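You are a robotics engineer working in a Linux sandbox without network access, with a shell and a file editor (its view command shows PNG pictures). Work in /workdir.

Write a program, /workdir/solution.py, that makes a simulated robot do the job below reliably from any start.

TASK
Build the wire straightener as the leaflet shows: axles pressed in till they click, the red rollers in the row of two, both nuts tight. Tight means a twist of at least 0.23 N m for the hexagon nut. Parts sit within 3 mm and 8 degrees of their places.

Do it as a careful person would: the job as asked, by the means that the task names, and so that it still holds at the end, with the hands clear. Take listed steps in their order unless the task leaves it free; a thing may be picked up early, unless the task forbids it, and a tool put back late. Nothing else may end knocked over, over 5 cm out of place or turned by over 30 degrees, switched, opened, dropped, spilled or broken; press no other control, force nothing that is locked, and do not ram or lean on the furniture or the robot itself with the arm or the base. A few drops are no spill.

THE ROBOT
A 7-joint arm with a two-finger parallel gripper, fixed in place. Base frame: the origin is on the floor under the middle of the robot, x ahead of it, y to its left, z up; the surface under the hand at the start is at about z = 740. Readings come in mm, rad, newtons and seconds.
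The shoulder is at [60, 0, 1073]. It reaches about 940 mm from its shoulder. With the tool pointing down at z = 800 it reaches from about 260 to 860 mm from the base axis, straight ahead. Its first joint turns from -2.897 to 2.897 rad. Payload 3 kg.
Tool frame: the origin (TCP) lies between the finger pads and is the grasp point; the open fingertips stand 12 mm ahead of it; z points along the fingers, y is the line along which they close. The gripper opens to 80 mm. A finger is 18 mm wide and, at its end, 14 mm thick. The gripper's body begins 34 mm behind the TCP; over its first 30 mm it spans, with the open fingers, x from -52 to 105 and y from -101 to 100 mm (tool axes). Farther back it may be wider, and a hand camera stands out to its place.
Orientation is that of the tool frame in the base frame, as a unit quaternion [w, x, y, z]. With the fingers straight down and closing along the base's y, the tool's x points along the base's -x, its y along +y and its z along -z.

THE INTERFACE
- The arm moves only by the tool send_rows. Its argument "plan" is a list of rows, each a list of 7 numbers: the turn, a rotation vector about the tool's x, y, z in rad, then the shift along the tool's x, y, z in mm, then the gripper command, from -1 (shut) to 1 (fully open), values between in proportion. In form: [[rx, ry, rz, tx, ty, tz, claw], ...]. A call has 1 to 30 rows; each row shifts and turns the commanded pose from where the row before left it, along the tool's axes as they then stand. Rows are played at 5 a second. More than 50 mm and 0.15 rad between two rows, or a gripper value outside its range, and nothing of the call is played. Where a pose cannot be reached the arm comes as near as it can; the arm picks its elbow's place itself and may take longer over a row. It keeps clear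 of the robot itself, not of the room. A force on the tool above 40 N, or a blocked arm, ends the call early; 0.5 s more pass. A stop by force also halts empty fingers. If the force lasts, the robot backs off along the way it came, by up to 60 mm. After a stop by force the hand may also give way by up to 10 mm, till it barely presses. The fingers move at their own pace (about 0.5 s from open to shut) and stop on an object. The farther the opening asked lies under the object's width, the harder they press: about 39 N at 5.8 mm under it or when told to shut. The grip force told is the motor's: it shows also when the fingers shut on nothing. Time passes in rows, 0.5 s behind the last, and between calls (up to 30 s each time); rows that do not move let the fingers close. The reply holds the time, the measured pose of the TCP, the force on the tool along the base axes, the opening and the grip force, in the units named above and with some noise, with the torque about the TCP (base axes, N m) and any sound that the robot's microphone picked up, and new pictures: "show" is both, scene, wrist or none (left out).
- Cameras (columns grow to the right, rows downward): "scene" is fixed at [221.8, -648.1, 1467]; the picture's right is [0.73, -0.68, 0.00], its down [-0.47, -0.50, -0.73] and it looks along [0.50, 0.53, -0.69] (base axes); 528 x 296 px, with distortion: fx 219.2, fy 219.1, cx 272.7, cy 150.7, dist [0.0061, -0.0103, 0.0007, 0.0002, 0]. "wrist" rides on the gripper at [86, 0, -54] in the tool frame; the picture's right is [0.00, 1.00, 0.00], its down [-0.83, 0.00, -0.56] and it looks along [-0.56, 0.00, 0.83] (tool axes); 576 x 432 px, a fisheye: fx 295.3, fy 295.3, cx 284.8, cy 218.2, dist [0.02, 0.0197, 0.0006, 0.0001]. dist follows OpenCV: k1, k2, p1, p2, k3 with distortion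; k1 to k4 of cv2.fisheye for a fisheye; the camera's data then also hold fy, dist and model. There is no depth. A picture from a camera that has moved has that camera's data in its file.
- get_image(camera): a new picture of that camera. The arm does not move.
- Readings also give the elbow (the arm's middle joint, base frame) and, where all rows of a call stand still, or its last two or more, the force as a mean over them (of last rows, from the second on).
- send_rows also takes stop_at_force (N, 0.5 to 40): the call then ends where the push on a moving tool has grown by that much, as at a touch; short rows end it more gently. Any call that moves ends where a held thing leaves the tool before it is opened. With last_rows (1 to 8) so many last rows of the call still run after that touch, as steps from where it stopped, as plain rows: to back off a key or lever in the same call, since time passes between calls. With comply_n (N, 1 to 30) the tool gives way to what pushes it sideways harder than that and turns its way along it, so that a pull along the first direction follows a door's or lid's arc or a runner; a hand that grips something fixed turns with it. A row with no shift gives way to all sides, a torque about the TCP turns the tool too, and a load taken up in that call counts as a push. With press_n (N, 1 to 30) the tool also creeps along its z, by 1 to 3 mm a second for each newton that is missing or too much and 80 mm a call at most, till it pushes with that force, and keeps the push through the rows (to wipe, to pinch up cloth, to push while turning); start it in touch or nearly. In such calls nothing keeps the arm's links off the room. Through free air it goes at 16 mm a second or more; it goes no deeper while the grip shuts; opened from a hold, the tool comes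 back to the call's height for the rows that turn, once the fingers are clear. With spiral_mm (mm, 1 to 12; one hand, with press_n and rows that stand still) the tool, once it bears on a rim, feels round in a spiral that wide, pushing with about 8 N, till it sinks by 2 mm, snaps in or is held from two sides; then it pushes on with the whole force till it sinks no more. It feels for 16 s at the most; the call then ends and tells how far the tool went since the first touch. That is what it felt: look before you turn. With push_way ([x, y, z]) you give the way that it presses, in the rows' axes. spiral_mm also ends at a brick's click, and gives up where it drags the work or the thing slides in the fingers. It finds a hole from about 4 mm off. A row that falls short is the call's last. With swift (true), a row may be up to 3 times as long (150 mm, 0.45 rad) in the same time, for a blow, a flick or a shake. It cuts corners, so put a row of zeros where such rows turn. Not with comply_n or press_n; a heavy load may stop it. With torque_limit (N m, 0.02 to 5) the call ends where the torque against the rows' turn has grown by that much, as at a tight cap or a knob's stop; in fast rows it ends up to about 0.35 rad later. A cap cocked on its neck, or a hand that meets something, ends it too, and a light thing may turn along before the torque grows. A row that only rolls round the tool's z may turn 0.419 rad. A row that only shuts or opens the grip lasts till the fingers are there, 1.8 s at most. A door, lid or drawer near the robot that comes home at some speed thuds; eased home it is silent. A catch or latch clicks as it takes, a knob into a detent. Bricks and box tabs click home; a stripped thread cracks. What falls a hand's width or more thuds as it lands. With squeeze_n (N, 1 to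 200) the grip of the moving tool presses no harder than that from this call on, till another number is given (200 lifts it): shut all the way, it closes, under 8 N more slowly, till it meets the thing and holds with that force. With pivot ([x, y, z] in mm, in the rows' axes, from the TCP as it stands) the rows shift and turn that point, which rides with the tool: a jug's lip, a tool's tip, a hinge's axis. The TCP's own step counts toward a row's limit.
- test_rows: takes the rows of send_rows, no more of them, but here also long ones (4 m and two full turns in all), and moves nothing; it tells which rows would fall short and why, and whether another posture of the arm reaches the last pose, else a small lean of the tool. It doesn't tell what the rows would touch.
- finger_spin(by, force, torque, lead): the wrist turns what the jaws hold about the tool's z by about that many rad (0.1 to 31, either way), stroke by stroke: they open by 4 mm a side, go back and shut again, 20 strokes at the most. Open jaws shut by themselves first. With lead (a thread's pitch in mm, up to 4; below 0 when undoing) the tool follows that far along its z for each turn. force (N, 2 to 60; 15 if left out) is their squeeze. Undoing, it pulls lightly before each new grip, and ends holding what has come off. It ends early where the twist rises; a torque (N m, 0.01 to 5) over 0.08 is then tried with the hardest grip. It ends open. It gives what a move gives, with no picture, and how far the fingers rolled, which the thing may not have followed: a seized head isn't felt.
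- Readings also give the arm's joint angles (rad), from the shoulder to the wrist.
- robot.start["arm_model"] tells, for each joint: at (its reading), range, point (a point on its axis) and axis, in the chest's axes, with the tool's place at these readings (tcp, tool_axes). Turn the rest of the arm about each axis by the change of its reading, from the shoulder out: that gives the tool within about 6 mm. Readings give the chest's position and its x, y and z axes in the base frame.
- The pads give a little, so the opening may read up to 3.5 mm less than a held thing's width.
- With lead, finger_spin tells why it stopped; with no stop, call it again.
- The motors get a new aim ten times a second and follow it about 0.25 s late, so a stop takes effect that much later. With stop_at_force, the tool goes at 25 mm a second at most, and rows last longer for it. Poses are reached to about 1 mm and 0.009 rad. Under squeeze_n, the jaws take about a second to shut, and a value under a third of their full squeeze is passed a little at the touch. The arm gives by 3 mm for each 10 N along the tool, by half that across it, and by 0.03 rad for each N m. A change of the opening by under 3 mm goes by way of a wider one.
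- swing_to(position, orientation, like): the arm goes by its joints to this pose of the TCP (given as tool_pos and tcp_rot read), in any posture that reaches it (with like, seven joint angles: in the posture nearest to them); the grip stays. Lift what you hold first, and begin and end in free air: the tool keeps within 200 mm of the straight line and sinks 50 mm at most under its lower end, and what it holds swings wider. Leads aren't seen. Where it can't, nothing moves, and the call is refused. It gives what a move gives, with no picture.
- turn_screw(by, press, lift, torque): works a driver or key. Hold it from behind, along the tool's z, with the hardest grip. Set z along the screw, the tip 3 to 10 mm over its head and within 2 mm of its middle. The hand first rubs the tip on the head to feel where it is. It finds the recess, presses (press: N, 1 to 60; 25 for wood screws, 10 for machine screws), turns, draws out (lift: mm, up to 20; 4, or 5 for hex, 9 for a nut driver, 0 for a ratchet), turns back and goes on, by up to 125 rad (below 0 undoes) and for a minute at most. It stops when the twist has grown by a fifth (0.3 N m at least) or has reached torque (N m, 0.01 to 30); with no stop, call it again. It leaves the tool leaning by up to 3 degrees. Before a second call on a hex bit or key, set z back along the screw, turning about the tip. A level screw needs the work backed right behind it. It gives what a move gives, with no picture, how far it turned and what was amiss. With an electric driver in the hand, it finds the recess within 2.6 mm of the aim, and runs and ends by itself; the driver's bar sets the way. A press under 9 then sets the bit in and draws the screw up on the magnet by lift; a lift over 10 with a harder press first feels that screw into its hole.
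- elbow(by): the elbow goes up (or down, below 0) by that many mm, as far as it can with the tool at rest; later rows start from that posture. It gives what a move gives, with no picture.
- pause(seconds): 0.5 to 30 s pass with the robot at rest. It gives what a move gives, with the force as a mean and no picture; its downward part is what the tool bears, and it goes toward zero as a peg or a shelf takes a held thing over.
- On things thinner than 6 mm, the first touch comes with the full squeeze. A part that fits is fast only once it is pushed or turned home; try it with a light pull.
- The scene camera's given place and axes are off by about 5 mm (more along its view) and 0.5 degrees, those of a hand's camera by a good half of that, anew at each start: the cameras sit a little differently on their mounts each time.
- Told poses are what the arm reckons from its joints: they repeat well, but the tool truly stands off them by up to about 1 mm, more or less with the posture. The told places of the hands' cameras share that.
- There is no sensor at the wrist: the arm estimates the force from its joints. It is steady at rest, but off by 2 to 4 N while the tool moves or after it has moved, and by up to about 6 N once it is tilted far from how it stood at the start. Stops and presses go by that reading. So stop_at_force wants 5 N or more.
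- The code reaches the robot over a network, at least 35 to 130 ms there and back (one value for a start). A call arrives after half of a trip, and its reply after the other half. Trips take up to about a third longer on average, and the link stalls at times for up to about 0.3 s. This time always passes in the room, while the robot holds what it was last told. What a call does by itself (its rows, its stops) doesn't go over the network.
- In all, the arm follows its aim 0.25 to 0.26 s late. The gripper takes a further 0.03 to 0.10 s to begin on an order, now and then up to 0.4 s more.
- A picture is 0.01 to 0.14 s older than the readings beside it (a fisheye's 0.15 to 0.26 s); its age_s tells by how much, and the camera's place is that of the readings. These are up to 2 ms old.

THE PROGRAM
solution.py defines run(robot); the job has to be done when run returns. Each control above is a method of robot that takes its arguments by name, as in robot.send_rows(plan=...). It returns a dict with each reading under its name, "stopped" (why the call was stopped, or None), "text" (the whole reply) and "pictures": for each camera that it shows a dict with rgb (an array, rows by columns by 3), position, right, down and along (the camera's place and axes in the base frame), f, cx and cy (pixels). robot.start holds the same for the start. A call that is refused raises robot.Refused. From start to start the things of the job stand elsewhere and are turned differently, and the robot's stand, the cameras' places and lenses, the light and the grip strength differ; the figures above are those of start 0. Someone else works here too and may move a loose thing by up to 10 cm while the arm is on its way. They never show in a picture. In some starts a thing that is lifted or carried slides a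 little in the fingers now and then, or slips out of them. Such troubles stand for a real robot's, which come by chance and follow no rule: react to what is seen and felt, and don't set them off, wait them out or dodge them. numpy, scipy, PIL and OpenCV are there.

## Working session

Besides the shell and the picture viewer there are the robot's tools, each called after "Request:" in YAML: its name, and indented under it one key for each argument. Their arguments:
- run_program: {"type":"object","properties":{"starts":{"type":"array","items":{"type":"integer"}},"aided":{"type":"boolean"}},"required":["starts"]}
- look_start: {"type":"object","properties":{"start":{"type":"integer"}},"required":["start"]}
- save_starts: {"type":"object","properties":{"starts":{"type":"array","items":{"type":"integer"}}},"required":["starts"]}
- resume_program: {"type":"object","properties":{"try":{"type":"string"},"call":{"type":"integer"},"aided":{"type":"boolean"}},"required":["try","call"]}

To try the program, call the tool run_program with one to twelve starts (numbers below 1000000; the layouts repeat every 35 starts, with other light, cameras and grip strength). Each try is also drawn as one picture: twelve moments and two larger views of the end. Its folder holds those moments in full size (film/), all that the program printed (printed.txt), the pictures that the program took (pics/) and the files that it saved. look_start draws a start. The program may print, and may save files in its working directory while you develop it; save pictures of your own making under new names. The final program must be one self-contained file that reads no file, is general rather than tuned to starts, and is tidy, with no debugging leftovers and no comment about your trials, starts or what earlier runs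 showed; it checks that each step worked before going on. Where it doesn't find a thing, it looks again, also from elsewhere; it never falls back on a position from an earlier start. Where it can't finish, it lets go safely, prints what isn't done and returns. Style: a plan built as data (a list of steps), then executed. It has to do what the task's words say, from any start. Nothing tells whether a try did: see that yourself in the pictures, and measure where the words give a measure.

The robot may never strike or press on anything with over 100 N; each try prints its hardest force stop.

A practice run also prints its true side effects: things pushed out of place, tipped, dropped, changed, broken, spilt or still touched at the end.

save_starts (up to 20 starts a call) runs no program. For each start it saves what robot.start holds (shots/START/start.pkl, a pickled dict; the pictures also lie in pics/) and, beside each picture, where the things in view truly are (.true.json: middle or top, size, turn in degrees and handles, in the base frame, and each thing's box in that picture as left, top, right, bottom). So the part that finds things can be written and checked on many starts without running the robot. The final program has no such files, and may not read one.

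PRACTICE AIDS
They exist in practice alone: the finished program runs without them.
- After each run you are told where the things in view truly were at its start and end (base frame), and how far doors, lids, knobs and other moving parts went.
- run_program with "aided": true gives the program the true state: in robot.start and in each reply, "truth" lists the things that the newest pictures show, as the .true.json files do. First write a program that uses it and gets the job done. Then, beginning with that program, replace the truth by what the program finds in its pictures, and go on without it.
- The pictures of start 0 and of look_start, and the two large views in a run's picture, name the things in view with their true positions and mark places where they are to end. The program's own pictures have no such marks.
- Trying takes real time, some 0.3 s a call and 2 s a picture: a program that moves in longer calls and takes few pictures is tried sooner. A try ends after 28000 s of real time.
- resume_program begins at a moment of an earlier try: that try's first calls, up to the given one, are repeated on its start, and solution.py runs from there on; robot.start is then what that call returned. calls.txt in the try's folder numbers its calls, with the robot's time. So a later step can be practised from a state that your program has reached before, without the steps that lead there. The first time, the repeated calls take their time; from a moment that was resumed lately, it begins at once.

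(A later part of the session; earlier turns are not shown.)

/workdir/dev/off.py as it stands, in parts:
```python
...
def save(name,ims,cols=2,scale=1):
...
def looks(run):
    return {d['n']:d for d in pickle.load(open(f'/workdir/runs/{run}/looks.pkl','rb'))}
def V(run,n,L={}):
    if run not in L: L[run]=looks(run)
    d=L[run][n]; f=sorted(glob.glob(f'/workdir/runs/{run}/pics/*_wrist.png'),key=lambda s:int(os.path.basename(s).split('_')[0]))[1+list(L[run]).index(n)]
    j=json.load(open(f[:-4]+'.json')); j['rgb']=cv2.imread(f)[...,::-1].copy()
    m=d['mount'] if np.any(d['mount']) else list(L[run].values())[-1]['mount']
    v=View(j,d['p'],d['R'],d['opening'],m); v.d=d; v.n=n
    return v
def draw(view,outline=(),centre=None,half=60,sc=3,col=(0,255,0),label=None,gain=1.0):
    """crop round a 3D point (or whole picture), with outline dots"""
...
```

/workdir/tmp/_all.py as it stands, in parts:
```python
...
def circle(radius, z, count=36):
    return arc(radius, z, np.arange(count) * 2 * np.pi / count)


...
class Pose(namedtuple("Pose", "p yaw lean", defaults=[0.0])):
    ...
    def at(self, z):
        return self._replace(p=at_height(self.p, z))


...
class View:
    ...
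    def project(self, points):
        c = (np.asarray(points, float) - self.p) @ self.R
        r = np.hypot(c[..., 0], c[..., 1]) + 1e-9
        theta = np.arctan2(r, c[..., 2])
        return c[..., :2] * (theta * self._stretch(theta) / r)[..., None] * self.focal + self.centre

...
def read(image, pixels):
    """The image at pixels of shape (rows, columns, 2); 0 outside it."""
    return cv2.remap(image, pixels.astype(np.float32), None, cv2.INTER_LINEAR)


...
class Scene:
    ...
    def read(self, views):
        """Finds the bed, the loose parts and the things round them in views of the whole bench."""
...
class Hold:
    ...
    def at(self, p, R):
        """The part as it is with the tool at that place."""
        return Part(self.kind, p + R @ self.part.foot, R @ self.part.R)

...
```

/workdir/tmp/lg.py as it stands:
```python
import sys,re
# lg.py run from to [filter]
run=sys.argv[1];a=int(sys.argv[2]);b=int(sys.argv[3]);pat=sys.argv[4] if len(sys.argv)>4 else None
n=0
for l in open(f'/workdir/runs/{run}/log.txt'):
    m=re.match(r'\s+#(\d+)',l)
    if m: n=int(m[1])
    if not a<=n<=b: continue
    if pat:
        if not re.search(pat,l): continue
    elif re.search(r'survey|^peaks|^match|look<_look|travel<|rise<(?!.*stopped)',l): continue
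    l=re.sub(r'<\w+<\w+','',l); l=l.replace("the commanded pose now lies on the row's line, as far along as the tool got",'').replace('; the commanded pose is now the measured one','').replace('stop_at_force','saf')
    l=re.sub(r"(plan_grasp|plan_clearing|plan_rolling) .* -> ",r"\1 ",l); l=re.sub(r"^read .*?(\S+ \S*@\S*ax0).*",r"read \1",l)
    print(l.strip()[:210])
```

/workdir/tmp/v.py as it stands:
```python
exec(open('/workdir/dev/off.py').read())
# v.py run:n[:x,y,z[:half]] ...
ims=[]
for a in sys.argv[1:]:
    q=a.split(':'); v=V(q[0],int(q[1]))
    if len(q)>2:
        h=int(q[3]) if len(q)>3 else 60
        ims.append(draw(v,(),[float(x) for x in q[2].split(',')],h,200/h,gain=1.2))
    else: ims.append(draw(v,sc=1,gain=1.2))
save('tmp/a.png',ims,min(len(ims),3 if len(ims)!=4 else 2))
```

Request:
run_program:
  starts: [8,10,11,12,13,14]

```text
start 8: the program ran to its end; ended at 381 s after 242 calls; force stops 0; side effects: none; picture: runs/025_start8/film.png
truly, at the start (base frame, mm): straightener bed middle [499.0, 296.0, 800.0], turned -51.0 degrees; bronze liner middle [372.0, 688.0, 778.0], turned 62.0 degrees; silver grooved roller middle [656.0, 61.0, 776.0], turned -81.0 degrees; bronze liner middle [623.0, 329.0, 778.0], turned 47.0 degrees; silver grooved roller middle [824.0, 123.0, 776.0], turned -154.0 degrees; bronze liner middle [184.0, 509.0, 778.0], turned 62.0 degrees; silver grooved roller middle [797.0, -13.0, 776.0], turned 138.0 degrees; bronze liner middle [181.0, 429.0, 778.0], turned 125.0 degrees; red grooved roller middle [683.0, 157.0, 776.0], turned -101.0 degrees; bronze liner middle [259.0, 335.0, 778.0], turned 164.0 degrees; red grooved roller middle [863.0, 32.0, 776.0], turned -133.0 degrees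; black spacer tube middle [234.0, 258.0, 778.0], turned 127.0 degrees; black spacer tube middle [428.0, 570.0, 778.0], turned 2.0 degrees; top plate middle [413.0, 185.0, 754.0], turned -47.0 degrees; roller axle middle [287.0, 604.0, 794.0], turned -45.0 degrees; roller axle middle [317.0, 574.0, 794.0], turned -45.0 degrees
truly, at the end (base frame, mm): straightener bed middle [499.0, 296.0, 800.0], turned -51.0 degrees; bronze liner middle [372.0, 688.0, 778.0], turned 62.0 degrees; silver grooved roller middle [656.0, 61.0, 776.0], turned -81.0 degrees; bronze liner middle [623.0, 329.0, 778.0], turned 47.0 degrees; silver grooved roller middle [824.0, 123.0, 776.0], turned -154.0 degrees; bronze liner middle [184.0, 509.0, 778.0], turned 62.0 degrees; silver grooved roller middle [797.0, -13.0, 776.0], turned 138.0 degrees; bronze liner middle [181.0, 429.0, 778.0], turned 125.0 degrees; red grooved roller middle [683.0, 157.0, 776.0], turned -101.0 degrees; bronze liner middle [259.0, 335.0, 778.0], turned 164.0 degrees; red grooved roller middle [863.0, 32.0, 776.0], turned -133.0 degrees; black spacer tube middle [234.0, 258.0, 778.0], turned 127.0 degrees; black spacer tube middle [428.0, 570.0, 778.0], turned 2.0 degrees; top plate middle [413.0, 185.0, 754.0], turned -47.0 degrees; roller axle middle [471.0, 376.0, 795.0], turned -107.0 degrees; roller axle middle [317.0, 574.0, 794.0], turned -45.0 degrees
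1 [-0.49, 0.87, 0.0] [-4.04, 7.86, 0.0] axle@(137.9,667.1,30.4)ax0.000
3 [0.51, -0.86, 0.0] [4.99, -9.1, 0.0] axle@(142.9,658.0,29.6)ax0.000
0 [0.87, 0.49, 0.0] [31.93, 19.41, 0.0] axle@(174.9,677.4,29.9)ax0.000
2 [-0.87, -0.5, 0.0] [-31.69, -18.59, 0.0] axle@(143.2,658.9,30.3)ax0.000

start 10: the program ran to its end; ended at 1381 s after 860 calls; force stops 0; side effects: none; picture: runs/025_start10/film.png
truly, at the start (base frame, mm): straightener bed middle [385.0, 450.0, 800.0], turned 135.0 degrees; bronze liner middle [444.0, 576.0, 778.0], turned 27.0 degrees; silver grooved roller middle [595.0, 404.0, 776.0], turned 109.0 degrees; bronze liner middle [86.0, 722.0, 778.0], turned -38.0 degrees; silver grooved roller middle [664.0, 131.0, 776.0], turned -147.0 degrees; bronze liner middle [197.0, 570.0, 778.0], turned 141.0 degrees; silver grooved roller middle [553.0, 307.0, 776.0], turned 51.0 degrees; bronze liner middle [46.0, 580.0, 778.0], turned -43.0 degrees; red grooved roller middle [679.0, 273.0, 776.0], turned -171.0 degrees; bronze liner middle [82.0, 492.0, 778.0], turned 163.0 degrees; red grooved roller middle [775.0, 232.0, 776.0], turned -55.0 degrees; black spacer tube middle [177.0, 623.0, 778.0], turned 126.0 degrees; black spacer tube middle [274.0, 280.0, 778.0], turned 4.0 degrees; top plate middle [304.0, 361.0, 754.0], turned -45.0 degrees; roller axle middle [156.0, 797.0, 794.0], turned -26.0 degrees; roller axle middle [193.0, 778.0, 794.0], turned -26.0 degrees
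truly, at the end (base frame, mm): straightener bed middle [385.0, 450.0, 800.0], turned 135.0 degrees; silver grooved roller middle [364.0, 429.0, 797.0], turned 18.0 degrees; silver grooved roller middle [421.0, 372.0, 797.0], turned -41.0 degrees; silver grooved roller middle [309.0, 486.0, 797.0], turned -173.0 degrees; red grooved roller middle [433.0, 443.0, 797.0], turned -115.0 degrees; black spacer tube middle [476.0, 359.0, 796.0], turned 51.0 degrees; top plate middle [386.0, 450.0, 849.0], turned 135.0 degrees; roller axle middle [434.0, 442.0, 795.0], turned -86.0 degrees; roller axle middle [421.0, 373.0, 795.0], turned -131.0 degrees; roller axle middle [365.0, 430.0, 795.0], turned -86.0 degrees; roller axle middle [308.0, 487.0, 795.0], turned -26.0 degrees; hexagon nut middle [295.0, 541.0, 845.0], turned 100.0 degrees; hexagon nut middle [475.0, 359.0, 845.0], turned 56.0 degrees; axle holder middle [231.0, 760.0, 755.0], turned -26.0 degrees
# 50 Setback: the axle slipped out of the fingers
# 164 Setback: the axle slipped out of the fingers
# 239 Setback: the bronze liner slipped out of the fingers
# 298 Setback: the bronze liner slipped out of the fingers
# 333 Setback: the bronze liner slipped out of the fingers
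# 453 Setback: the bronze liner slipped out of the fingers

start 11: the program ran to its end; ended at 1525 s after 833 calls; force stops 0; side effects: none; picture: runs/025_start11/film.png
truly, at the start (base frame, mm): straightener bed middle [485.0, 303.0, 800.0], turned -46.0 degrees; bronze liner middle [544.0, 416.0, 778.0], turned -33.0 degrees; silver grooved roller middle [697.0, 218.0, 776.0], turned 96.0 degrees; bronze liner middle [194.0, 746.0, 778.0], turned 12.0 degrees; silver grooved roller middle [858.0, 45.0, 776.0], turned -73.0 degrees; bronze liner middle [289.0, 483.0, 778.0], turned 124.0 degrees; silver grooved roller middle [616.0, 114.0, 776.0], turned -155.0 degrees; bronze liner middle [222.0, 438.0, 778.0], turned 164.0 degrees; red grooved roller middle [746.0, 127.0, 776.0], turned 35.0 degrees; bronze liner middle [345.0, 674.0, 778.0], turned -124.0 degrees; red grooved roller middle [709.0, -10.0, 776.0], turned 51.0 degrees; black spacer tube middle [375.0, 632.0, 778.0], turned -141.0 degrees; black spacer tube middle [272.0, 390.0, 778.0], turned -162.0 degrees; top plate middle [376.0, 212.0, 754.0], turned -44.0 degrees; roller axle middle [239.0, 645.0, 794.0], turned -45.0 degrees; roller axle middle [268.0, 615.0, 794.0], turned -45.0 degrees
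truly, at the end (base frame, mm): straightener bed middle [484.0, 303.0, 800.0], turned -46.0 degrees; silver grooved roller middle [451.0, 381.0, 797.0], turned -174.0 degrees; silver grooved roller middle [560.0, 266.0, 797.0], turned -103.0 degrees; silver grooved roller middle [505.0, 323.0, 797.0], turned 140.0 degrees; red grooved roller middle [490.0, 255.0, 797.0], turned -9.0 degrees; red grooved roller middle [436.0, 311.0, 797.0], turned -173.0 degrees; black spacer tube middle [396.0, 395.0, 796.0], turned 176.0 degrees; top plate middle [484.0, 303.0, 849.0], turned -46.0 degrees; roller axle middle [450.0, 381.0, 795.0], turned -134.0 degrees; roller axle middle [560.0, 265.0, 795.0], turned -74.0 degrees; roller axle middle [436.0, 312.0, 795.0], turned -89.0 degrees; roller axle middle [491.0, 254.0, 795.0], turned -74.0 degrees; hexagon nut middle [396.0, 396.0, 845.0], turned -48.0 degrees; hexagon nut middle [499.0, 61.0, 744.0], turned -161.0 degrees; axle holder middle [298.0, 585.0, 755.0], turned -45.0 degrees; straightener leaflet middle [680.0, 519.0, 873.0], turned -47.0 degrees
# 174 Setback: the bronze liner has turned in the fingers
# 258 Setback: the bronze liner slipped out of the fingers
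# 354 Setback: the spacer tube slipped out of the fingers
# 488 Setback: the fingers did not close on the silver roller
# 684 Setback: the nut is not where it seemed to be
# 706 Setback: no nut is within reach
# 727 Setback: no nut is within reach
# 748 Setback: no nut is within reach
# 769 Setback: no nut is within reach
# 790 Setback: no nut is within reach
# 811 Setback: no nut is within reach
# 832 Setback: no nut is within reach
# 832 Not done: nut

start 12: the program ran to its end; ended at 1004 s after 643 calls; force stops 1, the hardest at 40 N; side effects: none; picture: runs/025_start12/film.png
truly, at the start (base frame, mm): straightener bed middle [513.0, -53.0, 800.0], turned -115.0 degrees; bronze liner middle [665.0, 404.0, 778.0], turned 118.0 degrees; silver grooved roller middle [581.0, -269.0, 776.0], turned -107.0 degrees; bronze liner middle [650.0, 293.0, 778.0], turned -9.0 degrees; silver grooved roller middle [690.0, -434.0, 776.0], turned -136.0 degrees; bronze liner middle [402.0, 377.0, 778.0], turned -160.0 degrees; silver grooved roller middle [474.0, -294.0, 776.0], turned -118.0 degrees; bronze liner middle [534.0, 411.0, 778.0], turned 31.0 degrees; red grooved roller middle [684.0, -326.0, 776.0], turned -70.0 degrees; bronze liner middle [360.0, 271.0, 778.0], turned -139.0 degrees; red grooved roller middle [583.0, -463.0, 776.0], turned 69.0 degrees; black spacer tube middle [314.0, 210.0, 778.0], turned 165.0 degrees; black spacer tube middle [376.0, 192.0, 778.0], turned 57.0 degrees; top plate middle [322.0, -7.0, 754.0], turned 90.0 degrees; roller axle middle [578.0, 337.0, 794.0], turned -94.0 degrees; roller axle middle [575.0, 295.0, 794.0], turned -94.0 degrees
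truly, at the end (base frame, mm): straightener bed middle [513.0, -53.0, 800.0], turned -115.0 degrees; silver grooved roller middle [573.0, 7.0, 797.0], turned -18.0 degrees; silver grooved roller middle [505.0, -137.0, 797.0], turned 119.0 degrees; silver grooved roller middle [539.0, -64.0, 797.0], turned -133.0 degrees; red grooved roller middle [470.0, -77.0, 797.0], turned -40.0 degrees; red grooved roller middle [503.0, -4.0, 797.0], turned 114.0 degrees; black spacer tube middle [567.0, 63.0, 796.0], turned 88.0 degrees; top plate middle [513.0, -53.0, 849.0], turned -115.0 degrees; roller axle middle [573.0, 7.0, 795.0], turned 146.0 degrees; roller axle middle [539.0, -65.0, 795.0], turned -169.0 degrees; roller axle middle [505.0, -137.0, 795.0], turned -138.0 degrees; roller axle middle [504.0, -4.0, 795.0], turned -153.0 degrees; roller axle middle [470.0, -77.0, 795.0], turned -169.0 degrees; hexagon nut middle [459.0, -169.0, 845.0], turned 97.0 degrees; hexagon nut middle [567.0, 63.0, 845.0], turned -111.0 degrees; bench spanner middle [323.0, -279.0, 757.0], turned -97.0 degrees
# 515 Setback: the fingers did not close on the nut

start 13: the program ran to its end; ended at 1162 s after 752 calls; force stops 0; side effects: none; picture: runs/025_start13/film.png
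truly, at the start (base frame, mm): straightener bed middle [442.0, 357.0, 800.0], turned -45.0 degrees; bronze liner middle [135.0, 641.0, 778.0], turned 128.0 degrees; silver grooved roller middle [771.0, 295.0, 776.0], turned 148.0 degrees; bronze liner middle [558.0, 396.0, 778.0], turned -147.0 degrees; silver grooved roller middle [746.0, 164.0, 776.0], turned -36.0 degrees; bronze liner middle [278.0, 782.0, 778.0], turned 18.0 degrees; silver grooved roller middle [588.0, 180.0, 776.0], turned 116.0 degrees; bronze liner middle [159.0, 476.0, 778.0], turned -106.0 degrees; red grooved roller middle [654.0, 262.0, 776.0], turned 169.0 degrees; bronze liner middle [103.0, 415.0, 778.0], turned 141.0 degrees; red grooved roller middle [859.0, 149.0, 776.0], turned -38.0 degrees; black spacer tube middle [127.0, 527.0, 778.0], turned -27.0 degrees; black spacer tube middle [201.0, 524.0, 778.0], turned 120.0 degrees; top plate middle [319.0, 249.0, 754.0], turned -55.0 degrees; roller axle middle [215.0, 661.0, 794.0], turned -48.0 degrees; roller axle middle [243.0, 630.0, 794.0], turned -48.0 degrees
truly, at the end (base frame, mm): straightener bed middle [442.0, 357.0, 800.0], turned -45.0 degrees; silver grooved roller middle [518.0, 321.0, 797.0], turned 73.0 degrees; silver grooved roller middle [406.0, 434.0, 797.0], turned 70.0 degrees; silver grooved roller middle [463.0, 377.0, 797.0], turned -109.0 degrees; red grooved roller middle [394.0, 364.0, 797.0], turned -86.0 degrees; red grooved roller middle [449.0, 309.0, 797.0], turned -98.0 degrees; black spacer tube middle [532.0, 266.0, 796.0], turned -148.0 degrees; black spacer tube middle [351.0, 447.0, 796.0], turned 75.0 degrees; top plate middle [441.0, 356.0, 849.0], turned -45.0 degrees; roller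 axle middle [406.0, 434.0, 795.0], turned -137.0 degrees; roller axle middle [462.0, 377.0, 795.0], turned -107.0 degrees; roller axle middle [393.0, 365.0, 795.0], turned -92.0 degrees; roller axle middle [449.0, 308.0, 795.0], turned -77.0 degrees; hexagon nut middle [532.0, 266.0, 845.0], turned -16.0 degrees; hexagon nut middle [351.0, 447.0, 845.0], turned -105.0 degrees; bench spanner middle [522.0, -19.0, 757.0], turned -47.0 degrees
# 497 Setback: no nut is to be seen
# 519 Setback: no nut is to be seen
# 540 Setback: no nut is to be seen
# 561 Setback: no nut is to be seen
# 582 Setback: no nut is within reach

start 14: the program ran to its end; ended at 1154 s after 732 calls; force stops 0; side effects: none; picture: runs/025_start14/film.png
truly, at the start (base frame, mm): straightener bed middle [438.0, 381.0, 800.0], turned -43.0 degrees; bronze liner middle [91.0, 671.0, 778.0], turned 163.0 degrees; silver grooved roller middle [687.0, -44.0, 776.0], turned -37.0 degrees; bronze liner middle [264.0, 229.0, 778.0], turned -34.0 degrees; silver grooved roller middle [589.0, 151.0, 776.0], turned 131.0 degrees; bronze liner middle [148.0, 442.0, 778.0], turned 22.0 degrees; silver grooved roller middle [671.0, 196.0, 776.0], turned -128.0 degrees; bronze liner middle [192.0, 478.0, 778.0], turned 131.0 degrees; red grooved roller middle [783.0, 188.0, 776.0], turned 162.0 degrees; bronze liner middle [251.0, 518.0, 778.0], turned 26.0 degrees; red grooved roller middle [723.0, 63.0, 776.0], turned 36.0 degrees; black spacer tube middle [114.0, 573.0, 778.0], turned -111.0 degrees; black spacer tube middle [219.0, 395.0, 778.0], turned -164.0 degrees; top plate middle [350.0, 266.0, 754.0], turned -48.0 degrees; roller axle middle [232.0, 696.0, 794.0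], turned -47.0 degrees; roller axle middle [260.0, 665.0, 794.0], turned -47.0 degrees
truly, at the end (base frame, mm): straightener bed middle [437.0, 380.0, 800.0], turned -42.0 degrees; silver grooved roller middle [515.0, 348.0, 797.0], turned -67.0 degrees; silver grooved roller middle [398.0, 455.0, 797.0], turned -123.0 degrees; silver grooved roller middle [457.0, 401.0, 797.0], turned -7.0 degrees; red grooved roller middle [389.0, 385.0, 797.0], turned -77.0 degrees; red grooved roller middle [448.0, 331.0, 797.0], turned 171.0 degrees; black spacer tube middle [343.0, 466.0, 796.0], turned 159.0 degrees; top plate middle [437.0, 380.0, 849.0], turned -42.0 degrees; roller axle middle [398.0, 455.0, 795.0], turned -136.0 degrees; roller axle middle [457.0, 401.0, 795.0], turned -106.0 degrees; roller axle middle [388.0, 385.0, 795.0], turned -76.0 degrees; roller axle middle [447.0, 331.0, 795.0], turned -77.0 degrees; hexagon nut middle [532.0, 294.0, 845.0], turned -84.0 degrees; hexagon nut middle [343.0, 466.0, 845.0], turned -53.0 degrees; bench spanner middle [540.0, 58.0, 757.0], turned -39.0 degrees; spanner rest middle [540.0, 58.0, 747.0], turned -39.0 degrees
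# 231 Setback: the bronze liner slipped out of the fingers
# 252 Setback: no bronze liner is within reach
# 298 Setback: the bronze liner is not where it seemed to be
```

```bash
cd /workdir; python3 tmp/lg.py 025_start8 150 250 'press_home|^pick|^park|snap|line_up ' | cut -c1-180; echo; python3 tmp/lg.py 025_start11 0 720 'SETBACK|nut|plan_park' | cut -c1-330 | sed -E 's/^read .*(nut@[^ ]* nut@[^ ]*).*/read \1/' | head -40
```

```text
park [] -> None
pick [ axle@(139.0,657.5,0.3) [6.85 Pose([139.2, 656.9, 822.0],1.58,0.00) 30.00 Hold(axle,[0.0, 0.0, 82.0],-0.000)]] -> True Hold(axle,[0.18, 0.0, 81.7],-0.000)
#163 t255.6 travel n23  p[470.3, 376.6, 964.7] F[1.0, -1.3, -0.1] Mz0.02 o11.5 g30.9
#164 t256.4 look n1  p[470.3, 376.8, 964.6] F[1.5, -0.3, -0.8] Mz0.03 o11.5 g30.9
line_up [ [axle [-80.0, 29.0]]] -> Pose([470.9, 376.2, 828.0],0.26,0.01)
#168 t262.7 press n6 {'press_n': 22} p[472.6, 377.4, 826.6] F[0.6, -0.2, 20.8] Mz0.01 o11.5 g31.5
#169 t264.5 press n6 {'press_n': 28} p[473.5, 377.5, 823.2] F[0.2, -0.4, 24.9] Mz0.01 o11.5 g30.8
#170 t266.4 press n6 {'press_n': 2} p[471.4, 376.6, 823.8] F[3.0, 0.6, 0.1] Mz0.04 o11.5 g30.8
#171 t268.2 press_home n6 {'saf': 13} p[471.0, 376.4, 834.2] F[0.2, -1.1, 0.8] Mz0.0 o11.5 g31.1
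press_home [] -> False
park [] -> None
pick [ axle@(130.8,638.5,90.2)ax-1.000 [112.47 Pose([130.4, 640.4, 822.0],1.05,-0.85) 30.00 Hold(axle,[-13.52, 0.0, -11.88],2.292)]] -> True Hold(axle,[-13.52, 0.0, -12.03],2.292)
park [] -> None  cpu2.4
pick [ axle@(135.2,646.5,178.5)ax0.000 [24.10 Pose([130.8, 640.5, 755.8],-0.00,-0.50) 30.00 Hold(axle,[-39.19, -0.0, 32.56],1.071)]] -> True Hold(axle,[-38.17, -0.0, 32.59],1.071)
park [] -> None
pick [ axle@(130.9,650.3,0.0) [6.83 Pose([131.9, 648.7, 822.0],1.57,0.00) 30.00 Hold(axle,[0.0, 0.0, 82.0],-0.000)]] -> True Hold(axle,[-0.08, 0.0, 82.0],-0.000)
#233 t368.8 travel n23  p[469.8, 375.5, 965.3] F[0.3, 0.4, -0.6] Mz0.14 o11.5 g31.0
#234 t369.6 look n1  p[469.8, 375.8, 965.3] F[0.4, -0.1, 0.2] Mz0.09 o11.5 g31.0
line_up [ [axle [-80.0, 29.0]]] -> Pose([470.8, 376.2, 828.6],0.26,-0.00)
#237 t373.8 lower n4 {'saf': 8} p[471.3, 376.6, 827.0] F[-0.1, 0.5, 0.2] Mz-0.1 o11.5 g31.0 heard: snap
#238 t375.6 press n6 {'press_n': 22} p[471.5, 376.8, 826.9] F[-3.8, -5.9, 20.7] Mz-0.09 o11.5 g30.9
press_home [] -> True

read [ [V16 V18 V20 V22 V24 V26 V28 V30 V32 V34]] -> None [top plate@(373.6,213.1,135.3) red roller@(744.6,128.1,0.0) red roller@(708.6,-9.9,0.0) silver roller@(694.6,218.1,0.0) silver roller@(854.6,46.1,0.0) s
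SETBACK the bronze liner has turned in the fingers
plan_parking [] -> [[124.58, 544.13] Pose([124.0, 548.9, 796.6],1.57,0.19)]
fit_standing [[V185 V187 V203] nut@(286.6,188.1,0.0)] -> [nut@(287.3,187.8,41.9) 0.98]
fit_standing [[V191 V193 V195] nut@(892.6,48.1,0.0)] -> [nut@(896.3,48.8,7.6) 0.51]  cpu2.1
read [ [V185 V187 V189 V191 V193 V195 V197 V199 V201 V203]] -> None [top plate@(373.6,213.1,135.3) red roller@(706.6,-9.9,0.0) red roller@(744.6,128.1,0.0) silver roller@(694.6,218.1,0.0) silver roller@(614.6,1
SETBACK the bronze liner slipped out of the fingers
fit_standing [[V261 V279 V263] nut@(286.6,188.1,0.0)] -> [nut@(287.5,187.6,46.0) 1.00]
fit_standing [[V269 V267 V271] nut@(896.3,48.8,7.6)] -> [nut@(898.8,42.7,8.1) 0.45]  cpu2.5
fit_standing [[V275 V277 V273] nut@(220.6,642.1,0.0)z770] -> [nut@(220.0,638.6,41.3)z770 0.36]  cpu2.8
read [ [V261 V263 V265 V267 V269 V271 V273 V275 V277 V279]] -> None [top plate@(373.6,213.1,135.3) red roller@(744.6,126.1,0.0) red roller@(708.6,-9.9,0.0) silver roller@(614.6,114.1,0.0) silver roller@(856.6,4
SETBACK the spacer tube slipped out of the fingers
read [ [V357 V359 V361 V363 V365 V367 V369 V371 V373 V375]] -> None [top plate@(373.6,213.1,135.3) red roller@(744.6,126.1,0.0) red roller@(708.6,-9.9,0.0) silver roller@(694.6,218.1,0.0) silver roller@(854.6,4
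SETBACK the fingers did not close on the silver roller
fit_standing [[V492 V494 V510] nut@(286.6,188.1,0.0)] -> [nut@(287.3,187.7,9.1) 0.99]
fit_standing [[V498 V500 V492] nut@(916.6,42.1,0.0)] -> [nut@(912.3,45.3,47.5) 0.55]  cpu2.2
fit_standing [[V502 V492 V500] nut@(484.6,380.1,0.0)z758] -> [nut@(483.1,379.2,19.3)z758 0.48]  cpu2.4
fit_standing [[V502 V492 V500] nut@(462.6,338.1,0.0)z758] -> [nut@(456.0,337.4,21.9)z758 0.45]  cpu2.5
read nut@(286.6,188.1,0.0) nut@(912.3,45.3,47.5)](483
plan_grasp [nut@(286.6,188.1,0.0) [13.50 Pose([286.6, 188.1, 752.8],1.05,0.00) 35.00 Hold(nut,[0.0, 0.0, 12.8],-0.000)]]
fit_standing [[V577 V575] nut@(286.6,188.1,0.0)] -> [nut@(287.4,188.0,-13.7) 1.00]
plan_grasp [nut@(287.4,188.0,-13.7) [12.79 Pose([287.4, 188.0, 752.8],0.81,0.00) 35.00 Hold(nut,[0.0, 0.0, 12.8],-0.000)]]
pick [ nut@(287.4,188.0,-13.7) [13.50 Pose([286.6, 188.1, 752.8],1.05,0.00) 35.00 Hold(nut,[0.0, 0.0, 12.8],-0.000)]] -> True Hold(nut,[-0.33, 0.0, 12.2],-0.000)
line_up [ [nut [-128.0, 0.0]]] -> Pose([394.4, 395.7, 853.2],0.79,-0.00)
carry_out [ [nut [-128.0, 0.0]]] -> None  cpu1.1
plan_grasp [nut@(912.3,45.3,47.5) [72.50 Pose([912.3, 45.3, 755.5],-0.22,-0.40) 35.00 Hold(nut,[6.03, 0.0, 14.25],-0.400)]]
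fit_standing [[V684 V682] nut@(912.3,45.3,47.5)] -> [nut@(908.0,44.3,96.3) 0.10]  cpu2.0
SETBACK the nut is not where it seemed to be
fit_standing [[V696 V694 V698] nut@(912.3,45.3,47.5)] -> [nut@(916.8,47.7,54.0) 0.18]  cpu2.4
fit_standing [[V698 V696 V700] nut@(598.6,262.1,0.0)z758] -> [nut@(595.9,260.9,41.4)z758 0.48]  cpu2.4
fit_standing [[V700 V698 V706] nut@(494.6,372.1,0.0)z758] -> [nut@(492.9,370.9,-2.3)z758 0.35]  cpu2.4
fit_standing [[V698 V700 V688] nut@(548.6,316.1,0.0)z758] -> [nut@(547.0,317.6,12.8)z758 0.43]  cpu2.5
fit_standing [[V702 V704 V700] nut@(220.6,640.1,0.0)z770] -> [nut@(221.3,642.2,7.1)z770 0.36]  cpu2.5
read [ [V688 V690 V692 V694 V696 V698 V700 V702 V704 V706]] -> None [nut@(595.9,260.9,41.4)z758](483.4,302.3,313.7) cpu20.1
plan_grasp None
plan_clearing None
SETBACK no nut is within reach
```

```bash
cd /workdir; rm -f tmp/a.png; python3 tmp/v.py 025_start11:682 025_start11:684 025_start11:688 025_start11:690 2>&1 | tail -1; python3 - <<'P'
exec(open('/workdir/dev/off.py').read())
for r in ('025_start11','025_start13','025_start12'):
    L=looks(r); last=None
    for n,d in L.items():
        s=[(t[1][:2].round().tolist(),round(t[1][2])) for t in d['parts'] if t[0]=='nut']
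        if s!=last: print(r,n,d['done'],s); last=s
P
```

```text
025_start11 2 0 []
025_start11 37 0 [([287.0, 188.0], 740), ([893.0, 48.0], 740)]
025_start11 206 5 [([287.0, 188.0], 740), ([896.0, 49.0], 740)]
025_start11 282 7 [([287.0, 188.0], 740), ([899.0, 43.0], 740)]
025_start11 378 10 [([287.0, 188.0], 740), ([917.0, 42.0], 740)]
025_start11 513 15 [([287.0, 188.0], 740), ([912.0, 45.0], 740)]
025_start11 586 18 [([912.0, 45.0], 740)]
025_start11 709 19 [([596.0, 261.0], 758)]
025_start11 730 19 [([597.0, 263.0], 758)]
025_start11 751 19 [([596.0, 263.0], 758)]
025_start11 772 19 [([596.0, 266.0], 758)]
025_start11 793 19 [([596.0, 264.0], 758)]
025_start11 814 19 [([597.0, 261.0], 758)]
025_start13 2 0 []
025_start13 37 0 [([796.0, 14.0], 740)]
025_start13 411 18 []
025_start13 585 19 [([445.0, 433.0], 758)]
025_start13 608 19 [([830.0, 226.0], 740)]
025_start13 625 19 []
025_start13 632 19 [([731.0, 198.0], 740)]
025_start13 643 19 []
025_start12 2 0 []
025_start12 39 0 [([389.0, -276.0], 740), ([457.0, -398.0], 740)]
025_start12 410 18 [([389.0, -276.0], 740)]
025_start12 519 19 [([389.0, -275.0], 740)]
025_start12 540 19 [([469.0, -302.0], 740)]
025_start12 551 19 []
```

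```bash
cd /workdir; rm -f tmp/a.png; cat > tmp/at.py <<'P'
exec(open('/workdir/dev/off.py').read())
# at.py run:first:x,y,z[:half] -> the nearest views of a survey
ims=[]
for a in sys.argv[1:]:
    q=a.split(':'); p=np.array([float(x) for x in q[2].split(',')]); h=int(q[3]) if len(q)>3 else 40
    L=looks(q[0]); Vs=[V(q[0],n) for n in [n for n in L if n>=int(q[1])][:10]]
    Vs=[v for v in Vs if read(v.open,v.project([[p]]))[0,0]>.5]; Vs.sort(key=lambda v:np.linalg.norm(v.p-p))
    ims+=[draw(v,[(circle(22,p[2],16)+[p[0],p[1],0],0)],p,h,150/h,gain=1.2) for v in Vs[:5]]+[np.zeros((300,300,3))]*(5-len(Vs))
save('tmp/a.png',ims,5)
P
python3 tmp/at.py 025_start11:16:499,61,744 025_start13:16:830,226,744 025_start13:587:830,226,744 025_start12:16:389,-276,744
```

```text
(no output)
```

View /workdir/tmp/a.png

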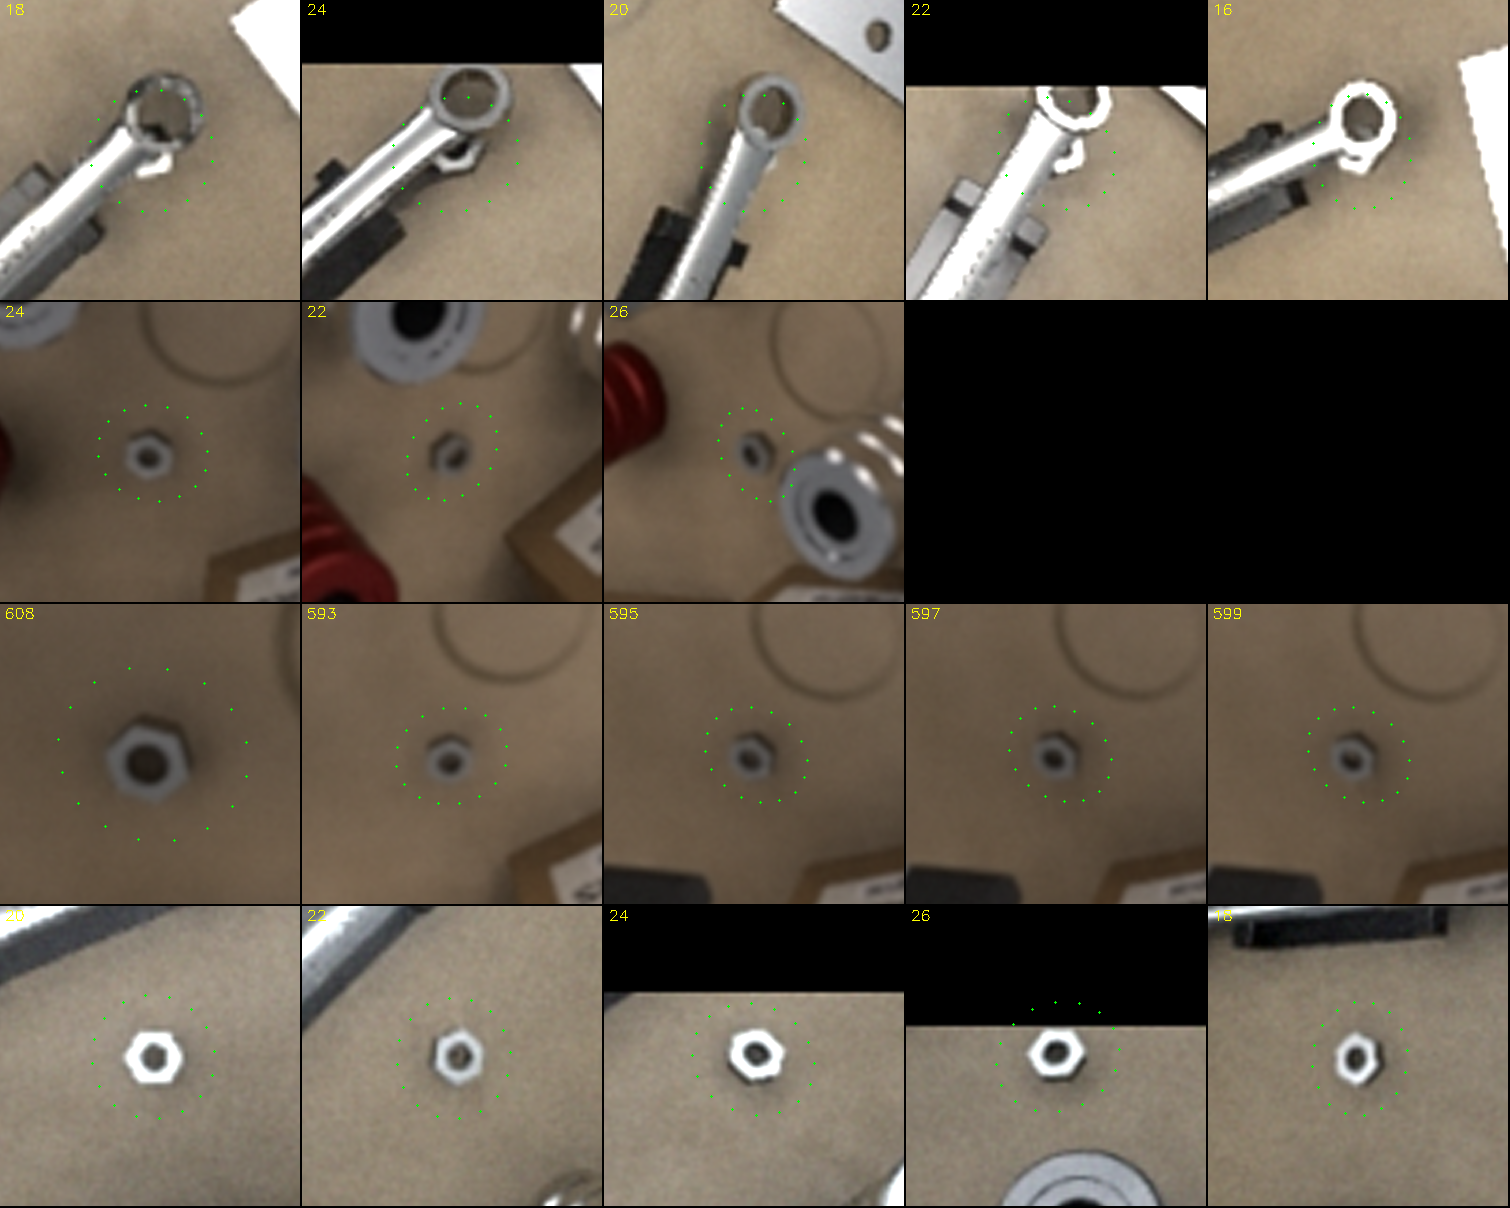

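```bash
cd /workdir; python3 tmp/lg.py 025_start12 508 516 | cut -c1-200; grep -n "force on the tool went\|above 40\|40 N" runs/025_start12/log.txt | cut -c1-260; echo; python3 tmp/lg.py 025_start11 483 489 | cut -c1-200;  python3 tmp/lg.py 025_start11 166 175 | cut -c1-200; echo; python3 tmp/lg.py 025_start14 229 345 'SETBACK|fit_lying|^plan_|^pick|^shift|^park' | cut -c1-220
```

```text
#509 t798.9 grip n1  p[389.5, -275.1, 899.0] F[-0.4, 1.2, 0.2] Mz-0.04 o35.5 g0.0
#512 t804.3 approach n8  p[388.7, -275.4, 772.8] F[-0.4, -0.2, 1.0] Mz-0.01 o35.5 g0.0
#513 t805.8 pick n3 {'saf': 9} p[388.5, -275.3, 752.3] F[-1.0, 0.5, 1.8] Mz0.01 o35.5 g0.1
#514 t806.8 grip n1  p[388.5, -275.3, 752.3] F[-1.1, 0.2, 0.8] Mz0.01 o0.0 g23.2
#515 t807.7 grip n1  p[388.5, -275.3, 752.3] F[-0.9, -0.2, 0.4] Mz0.0 o35.1 g0.0
SETBACK the fingers did not close on the nut
611:  #474 t747.6 roll<take_anew<screw_down n14  p[568.7, 60.9, 853.2] F[1.0, -1.1, -0.3] Mz0.03 o28.1 g0.1 stopped in row 14: the force on the tool passed its limit at 40 N (the readings are from after the stop); the commanded pose is now the measured one

#484 t837.2 grip n1  p[613.9, 113.9, 898.6] F[0.1, 0.8, 1.7] Mz-0.09 o69.6 g0.0
#485 t838.6 approach n4  p[614.7, 113.4, 837.5] F[-0.8, 0.0, 1.7] Mz0.03 o69.6 g0.2
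#486 t840.9 pick n5 {'saf': 9} p[615.0, 113.3, 795.1] F[-1.0, -0.1, 1.3] Mz-0.09 o69.6 g0.0
#487 t842.1 grip n1  p[614.9, 113.3, 795.1] F[-0.7, -0.4, 1.4] Mz-0.08 o0.0 g28.7
#488 t843.5 grip n1  p[614.9, 113.3, 795.1] F[-0.6, 0.2, 0.9] Mz-0.12 o70.0 g0.0
SETBACK the fingers did not close on the silver roller
#166 t286.9 press n6 {'press_n': 8, 'spiral_mm': 5} p[451.4, 378.9, 886.8] F[-0.3, 0.9, -2.3] Mz0.05 o20.6 g39.5 the tool went since the first touch: [-0.6, 2.0, -5.6] ; stopped in row 6: it sank and 
#167 t288.0 lower n15 {'saf': 8} p[451.4, 378.8, 885.9] F[-0.6, 0.3, -1.4] Mz0.09 o20.6 g39.7 stopped in row 2: the force on the tool changed by as much as was asked;
#168 t296.3 press n6 {'press_n': 8, 'spiral_mm': 5} p[450.2, 380.0, 872.5] F[-0.7, 1.5, -0.4] Mz-0.11 o20.6 g40.4 the tool went since the first touch: [-1.4, 0.8, -13.2] ; stopped in row 6: it sank an
#169 t299.5 lower n12 {'saf': 8} p[450.1, 381.0, 818.6] F[-1.1, 2.5, 2.4] Mz0.11 o20.6 g40.2 stopped in row 12: the force on the tool changed by as much as was asked;
#170 t304.0 press n6 {'press_n': 8, 'spiral_mm': 5} p[450.2, 381.4, 818.5] F[-1.3, 0.1, -0.4] Mz-0.05 o20.6 g39.7 the tool went since the first touch: [0.1, 0.4, -0.1] ; stopped in row 6: it sank and 
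lower [ Pose([451.9, 376.6, 815.3],-1.05,0.11)] -> False
#174 t307.8 look n1  p[451.3, 377.3, 939.4] F[-1.0, 0.9, 0.3] Mz-0.05 o20.6 g39.8
fit_held [V174 bronze liner@(448.3,381.5,-60.0)z882] -> [bronze liner@(449.0,380.1,-60.0)z881ax0.998 0.67]
fit_bed [[V174] (483.0,302.7,313.5) [] [5 3 2]] -> [(483.2,302.5,313.5) 1.00]
SETBACK the bronze liner has turned in the fingers
plan_parking [] -> [[124.58, 544.13] Pose([124.0, 548.9, 796.6],1.57,0.19)]

SETBACK the bronze liner slipped out of the fingers
plan_grasp None
plan_clearing None
SETBACK no bronze liner is within reach
fit_lying [[V267 V269 V273] bronze liner@(286.9,553.5,45.2)ax-0.079] -> [bronze liner@(292.4,554.5,-146.1)ax-0.079 0.61]
fit_lying [[V269 V267 V273] bronze liner@(252.9,549.5,135.7)ax-0.079] -> [bronze liner@(276.8,531.6,178.0)z747ax-0.896 0.29]
fit_lying [[V267 V269 V273] bronze liner@(314.9,571.5,45.2)z770ax-0.079] -> [bronze liner@(311.0,568.6,-147.6)z770ax-0.079 0.36]
fit_lying [[V269 V267 V265] bronze liner@(250.9,685.5,135.7)z770ax-0.079] -> [bronze liner@(257.2,682.8,132.4)z770ax-0.079 0.19]
plan_grasp [bronze liner@(292.4,554.5,-146.1)ax-0.079 [35.52 Pose([273.6, 541.8, 755.9],0.59,-0.50) 38.00 Hold(bronze liner,[-53.27, 0.0, 28.91],1.150)]]
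fit_lying [[V278 V276] bronze liner@(292.4,554.5,-146.1)ax-0.079] -> [bronze liner@(292.8,550.9,-140.2)ax-0.079 0.59]
plan_grasp [bronze liner@(292.8,550.9,-140.2)ax-0.079 [46.35 Pose([280.0, 540.2, 755.9],0.45,-0.50) 38.00 Hold(bronze liner,[-47.95, -0.0, 26.0],1.150)]]
pick [ bronze liner@(292.8,550.9,-140.2)ax-0.079 [35.52 Pose([273.6, 541.8, 755.9],0.59,-0.50) 38.00 Hold(bronze liner,[-53.27, 0.0, 28.91],1.150)]] -> True Hold(bronze liner,[-47.63, -0.0, 25.95],1.150)
plan_parking [] -> [[62.9, 699.51] Pose([58.7, 699.5, 794.1],3.14,1.15)]
park [] -> None  cpu1.1
plan_grasp [bronze liner@(62.9,699.6,0.2) [6.68 Pose([62.9, 699.6, 800.0],1.57,0.00) 38.00 Hold(bronze liner,[0.0, 0.0, 60.0],-0.000)]]
SETBACK the bronze liner is not where it seemed to be
fit_lying [[V312 V314 V302] silver roller@(490.9,497.5,119.4)ax0.000] -> [silver roller@(491.1,505.2,108.7)ax0.000 0.23]
fit_lying [[V308 V306 V310] silver roller@(682.9,-70.5,63.7)ax0.000] -> [silver roller@(692.9,-46.6,58.1)ax0.000 0.30]
fit_lying [[V316 V318 V314] bronze liner@(50.9,695.5,0.0)ax-0.079] -> [bronze liner@(50.3,694.7,176.8)ax-0.079 0.84]
fit_lying [[V316 V318 V314] bronze liner@(78.9,715.5,90.5)ax-0.079] -> [bronze liner@(76.6,681.4,76.5)z745ax-0.812 0.32]
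fit_lying [[V314 V316 V320] bronze liner@(250.9,683.5,135.7)z770ax-0.079] -> [bronze liner@(249.3,679.9,131.8)z770ax-0.079 0.18]
plan_grasp [bronze liner@(50.3,694.7,176.8)ax-0.079 [25.35 Pose([50.3, 694.7, 755.9],-0.06,-0.50) 38.00 Hold(bronze liner,[-33.33, 0.0, 18.01],1.150)]]
fit_lying [[V325 V323] bronze liner@(50.3,694.7,176.8)ax-0.079] -> [bronze liner@(49.9,695.1,176.6)ax-0.079 0.77]
plan_grasp [bronze liner@(49.9,695.1,176.6)ax-0.079 [25.38 Pose([49.9, 695.1, 755.9],-0.06,-0.50) 38.00 Hold(bronze liner,[-33.33, -0.0, 18.01],1.150)]]
pick [ bronze liner@(49.9,695.1,176.6)ax-0.079 [25.35 Pose([50.3, 694.7, 755.9],-0.06,-0.50) 38.00 Hold(bronze liner,[-33.33, 0.0, 18.01],1.150)]] -> True Hold(bronze liner,[-32.74, -0.0, 18.04],1.150)
plan_parking [] -> [[-25.1, 619.51] Pose([-28.2, 619.5, 777.3],3.14,1.15)]
park [] -> None
plan_grasp [bronze liner@(-26.0,620.5,0.1) [6.85 Pose([-26.0, 620.5, 800.0],1.83,0.00) 38.00 Hold(bronze liner,[0.0, 0.0, 60.0],-0.000)]]
```

```bash
cd /workdir; ls; wc -l src/*; cat mk.sh; ls runs | tail -20
```

```text
dev
mk.sh
old
pics
runs
shots
solution.py
src
start0
tmp
   32 src/10_core.py
   48 src/12_kinds.py
  154 src/15_geometry.py
  111 src/20_view.py
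  208 src/30_fit.py
  114 src/35_find.py
  161 src/40_scene.py
  172 src/45_hand.py
  125 src/50_arm.py
  443 src/60_build.py
 1568 total
#!/bin/bash
cd /workdir; python3 - "$@" <<'P'
import glob,sys
s='\n\n'.join(open(f).read() for f in sorted(glob.glob('src/*.py')))
for f in sys.argv[1:]: s+=open(f'dev/{f}.py').read()
open('solution.py','w').write(s); compile(s,'solution.py','exec'); print(len(s.splitlines()),'lines')
P
016_start6
016_start7
017_start0
018_start8
018_start9
019_start8
020_start8
021_start2
021_start3
022_start2
022_start3
023_start0
024_start8
024_start9
025_start10
025_start11
025_start12
025_start13
025_start14
025_start8
```

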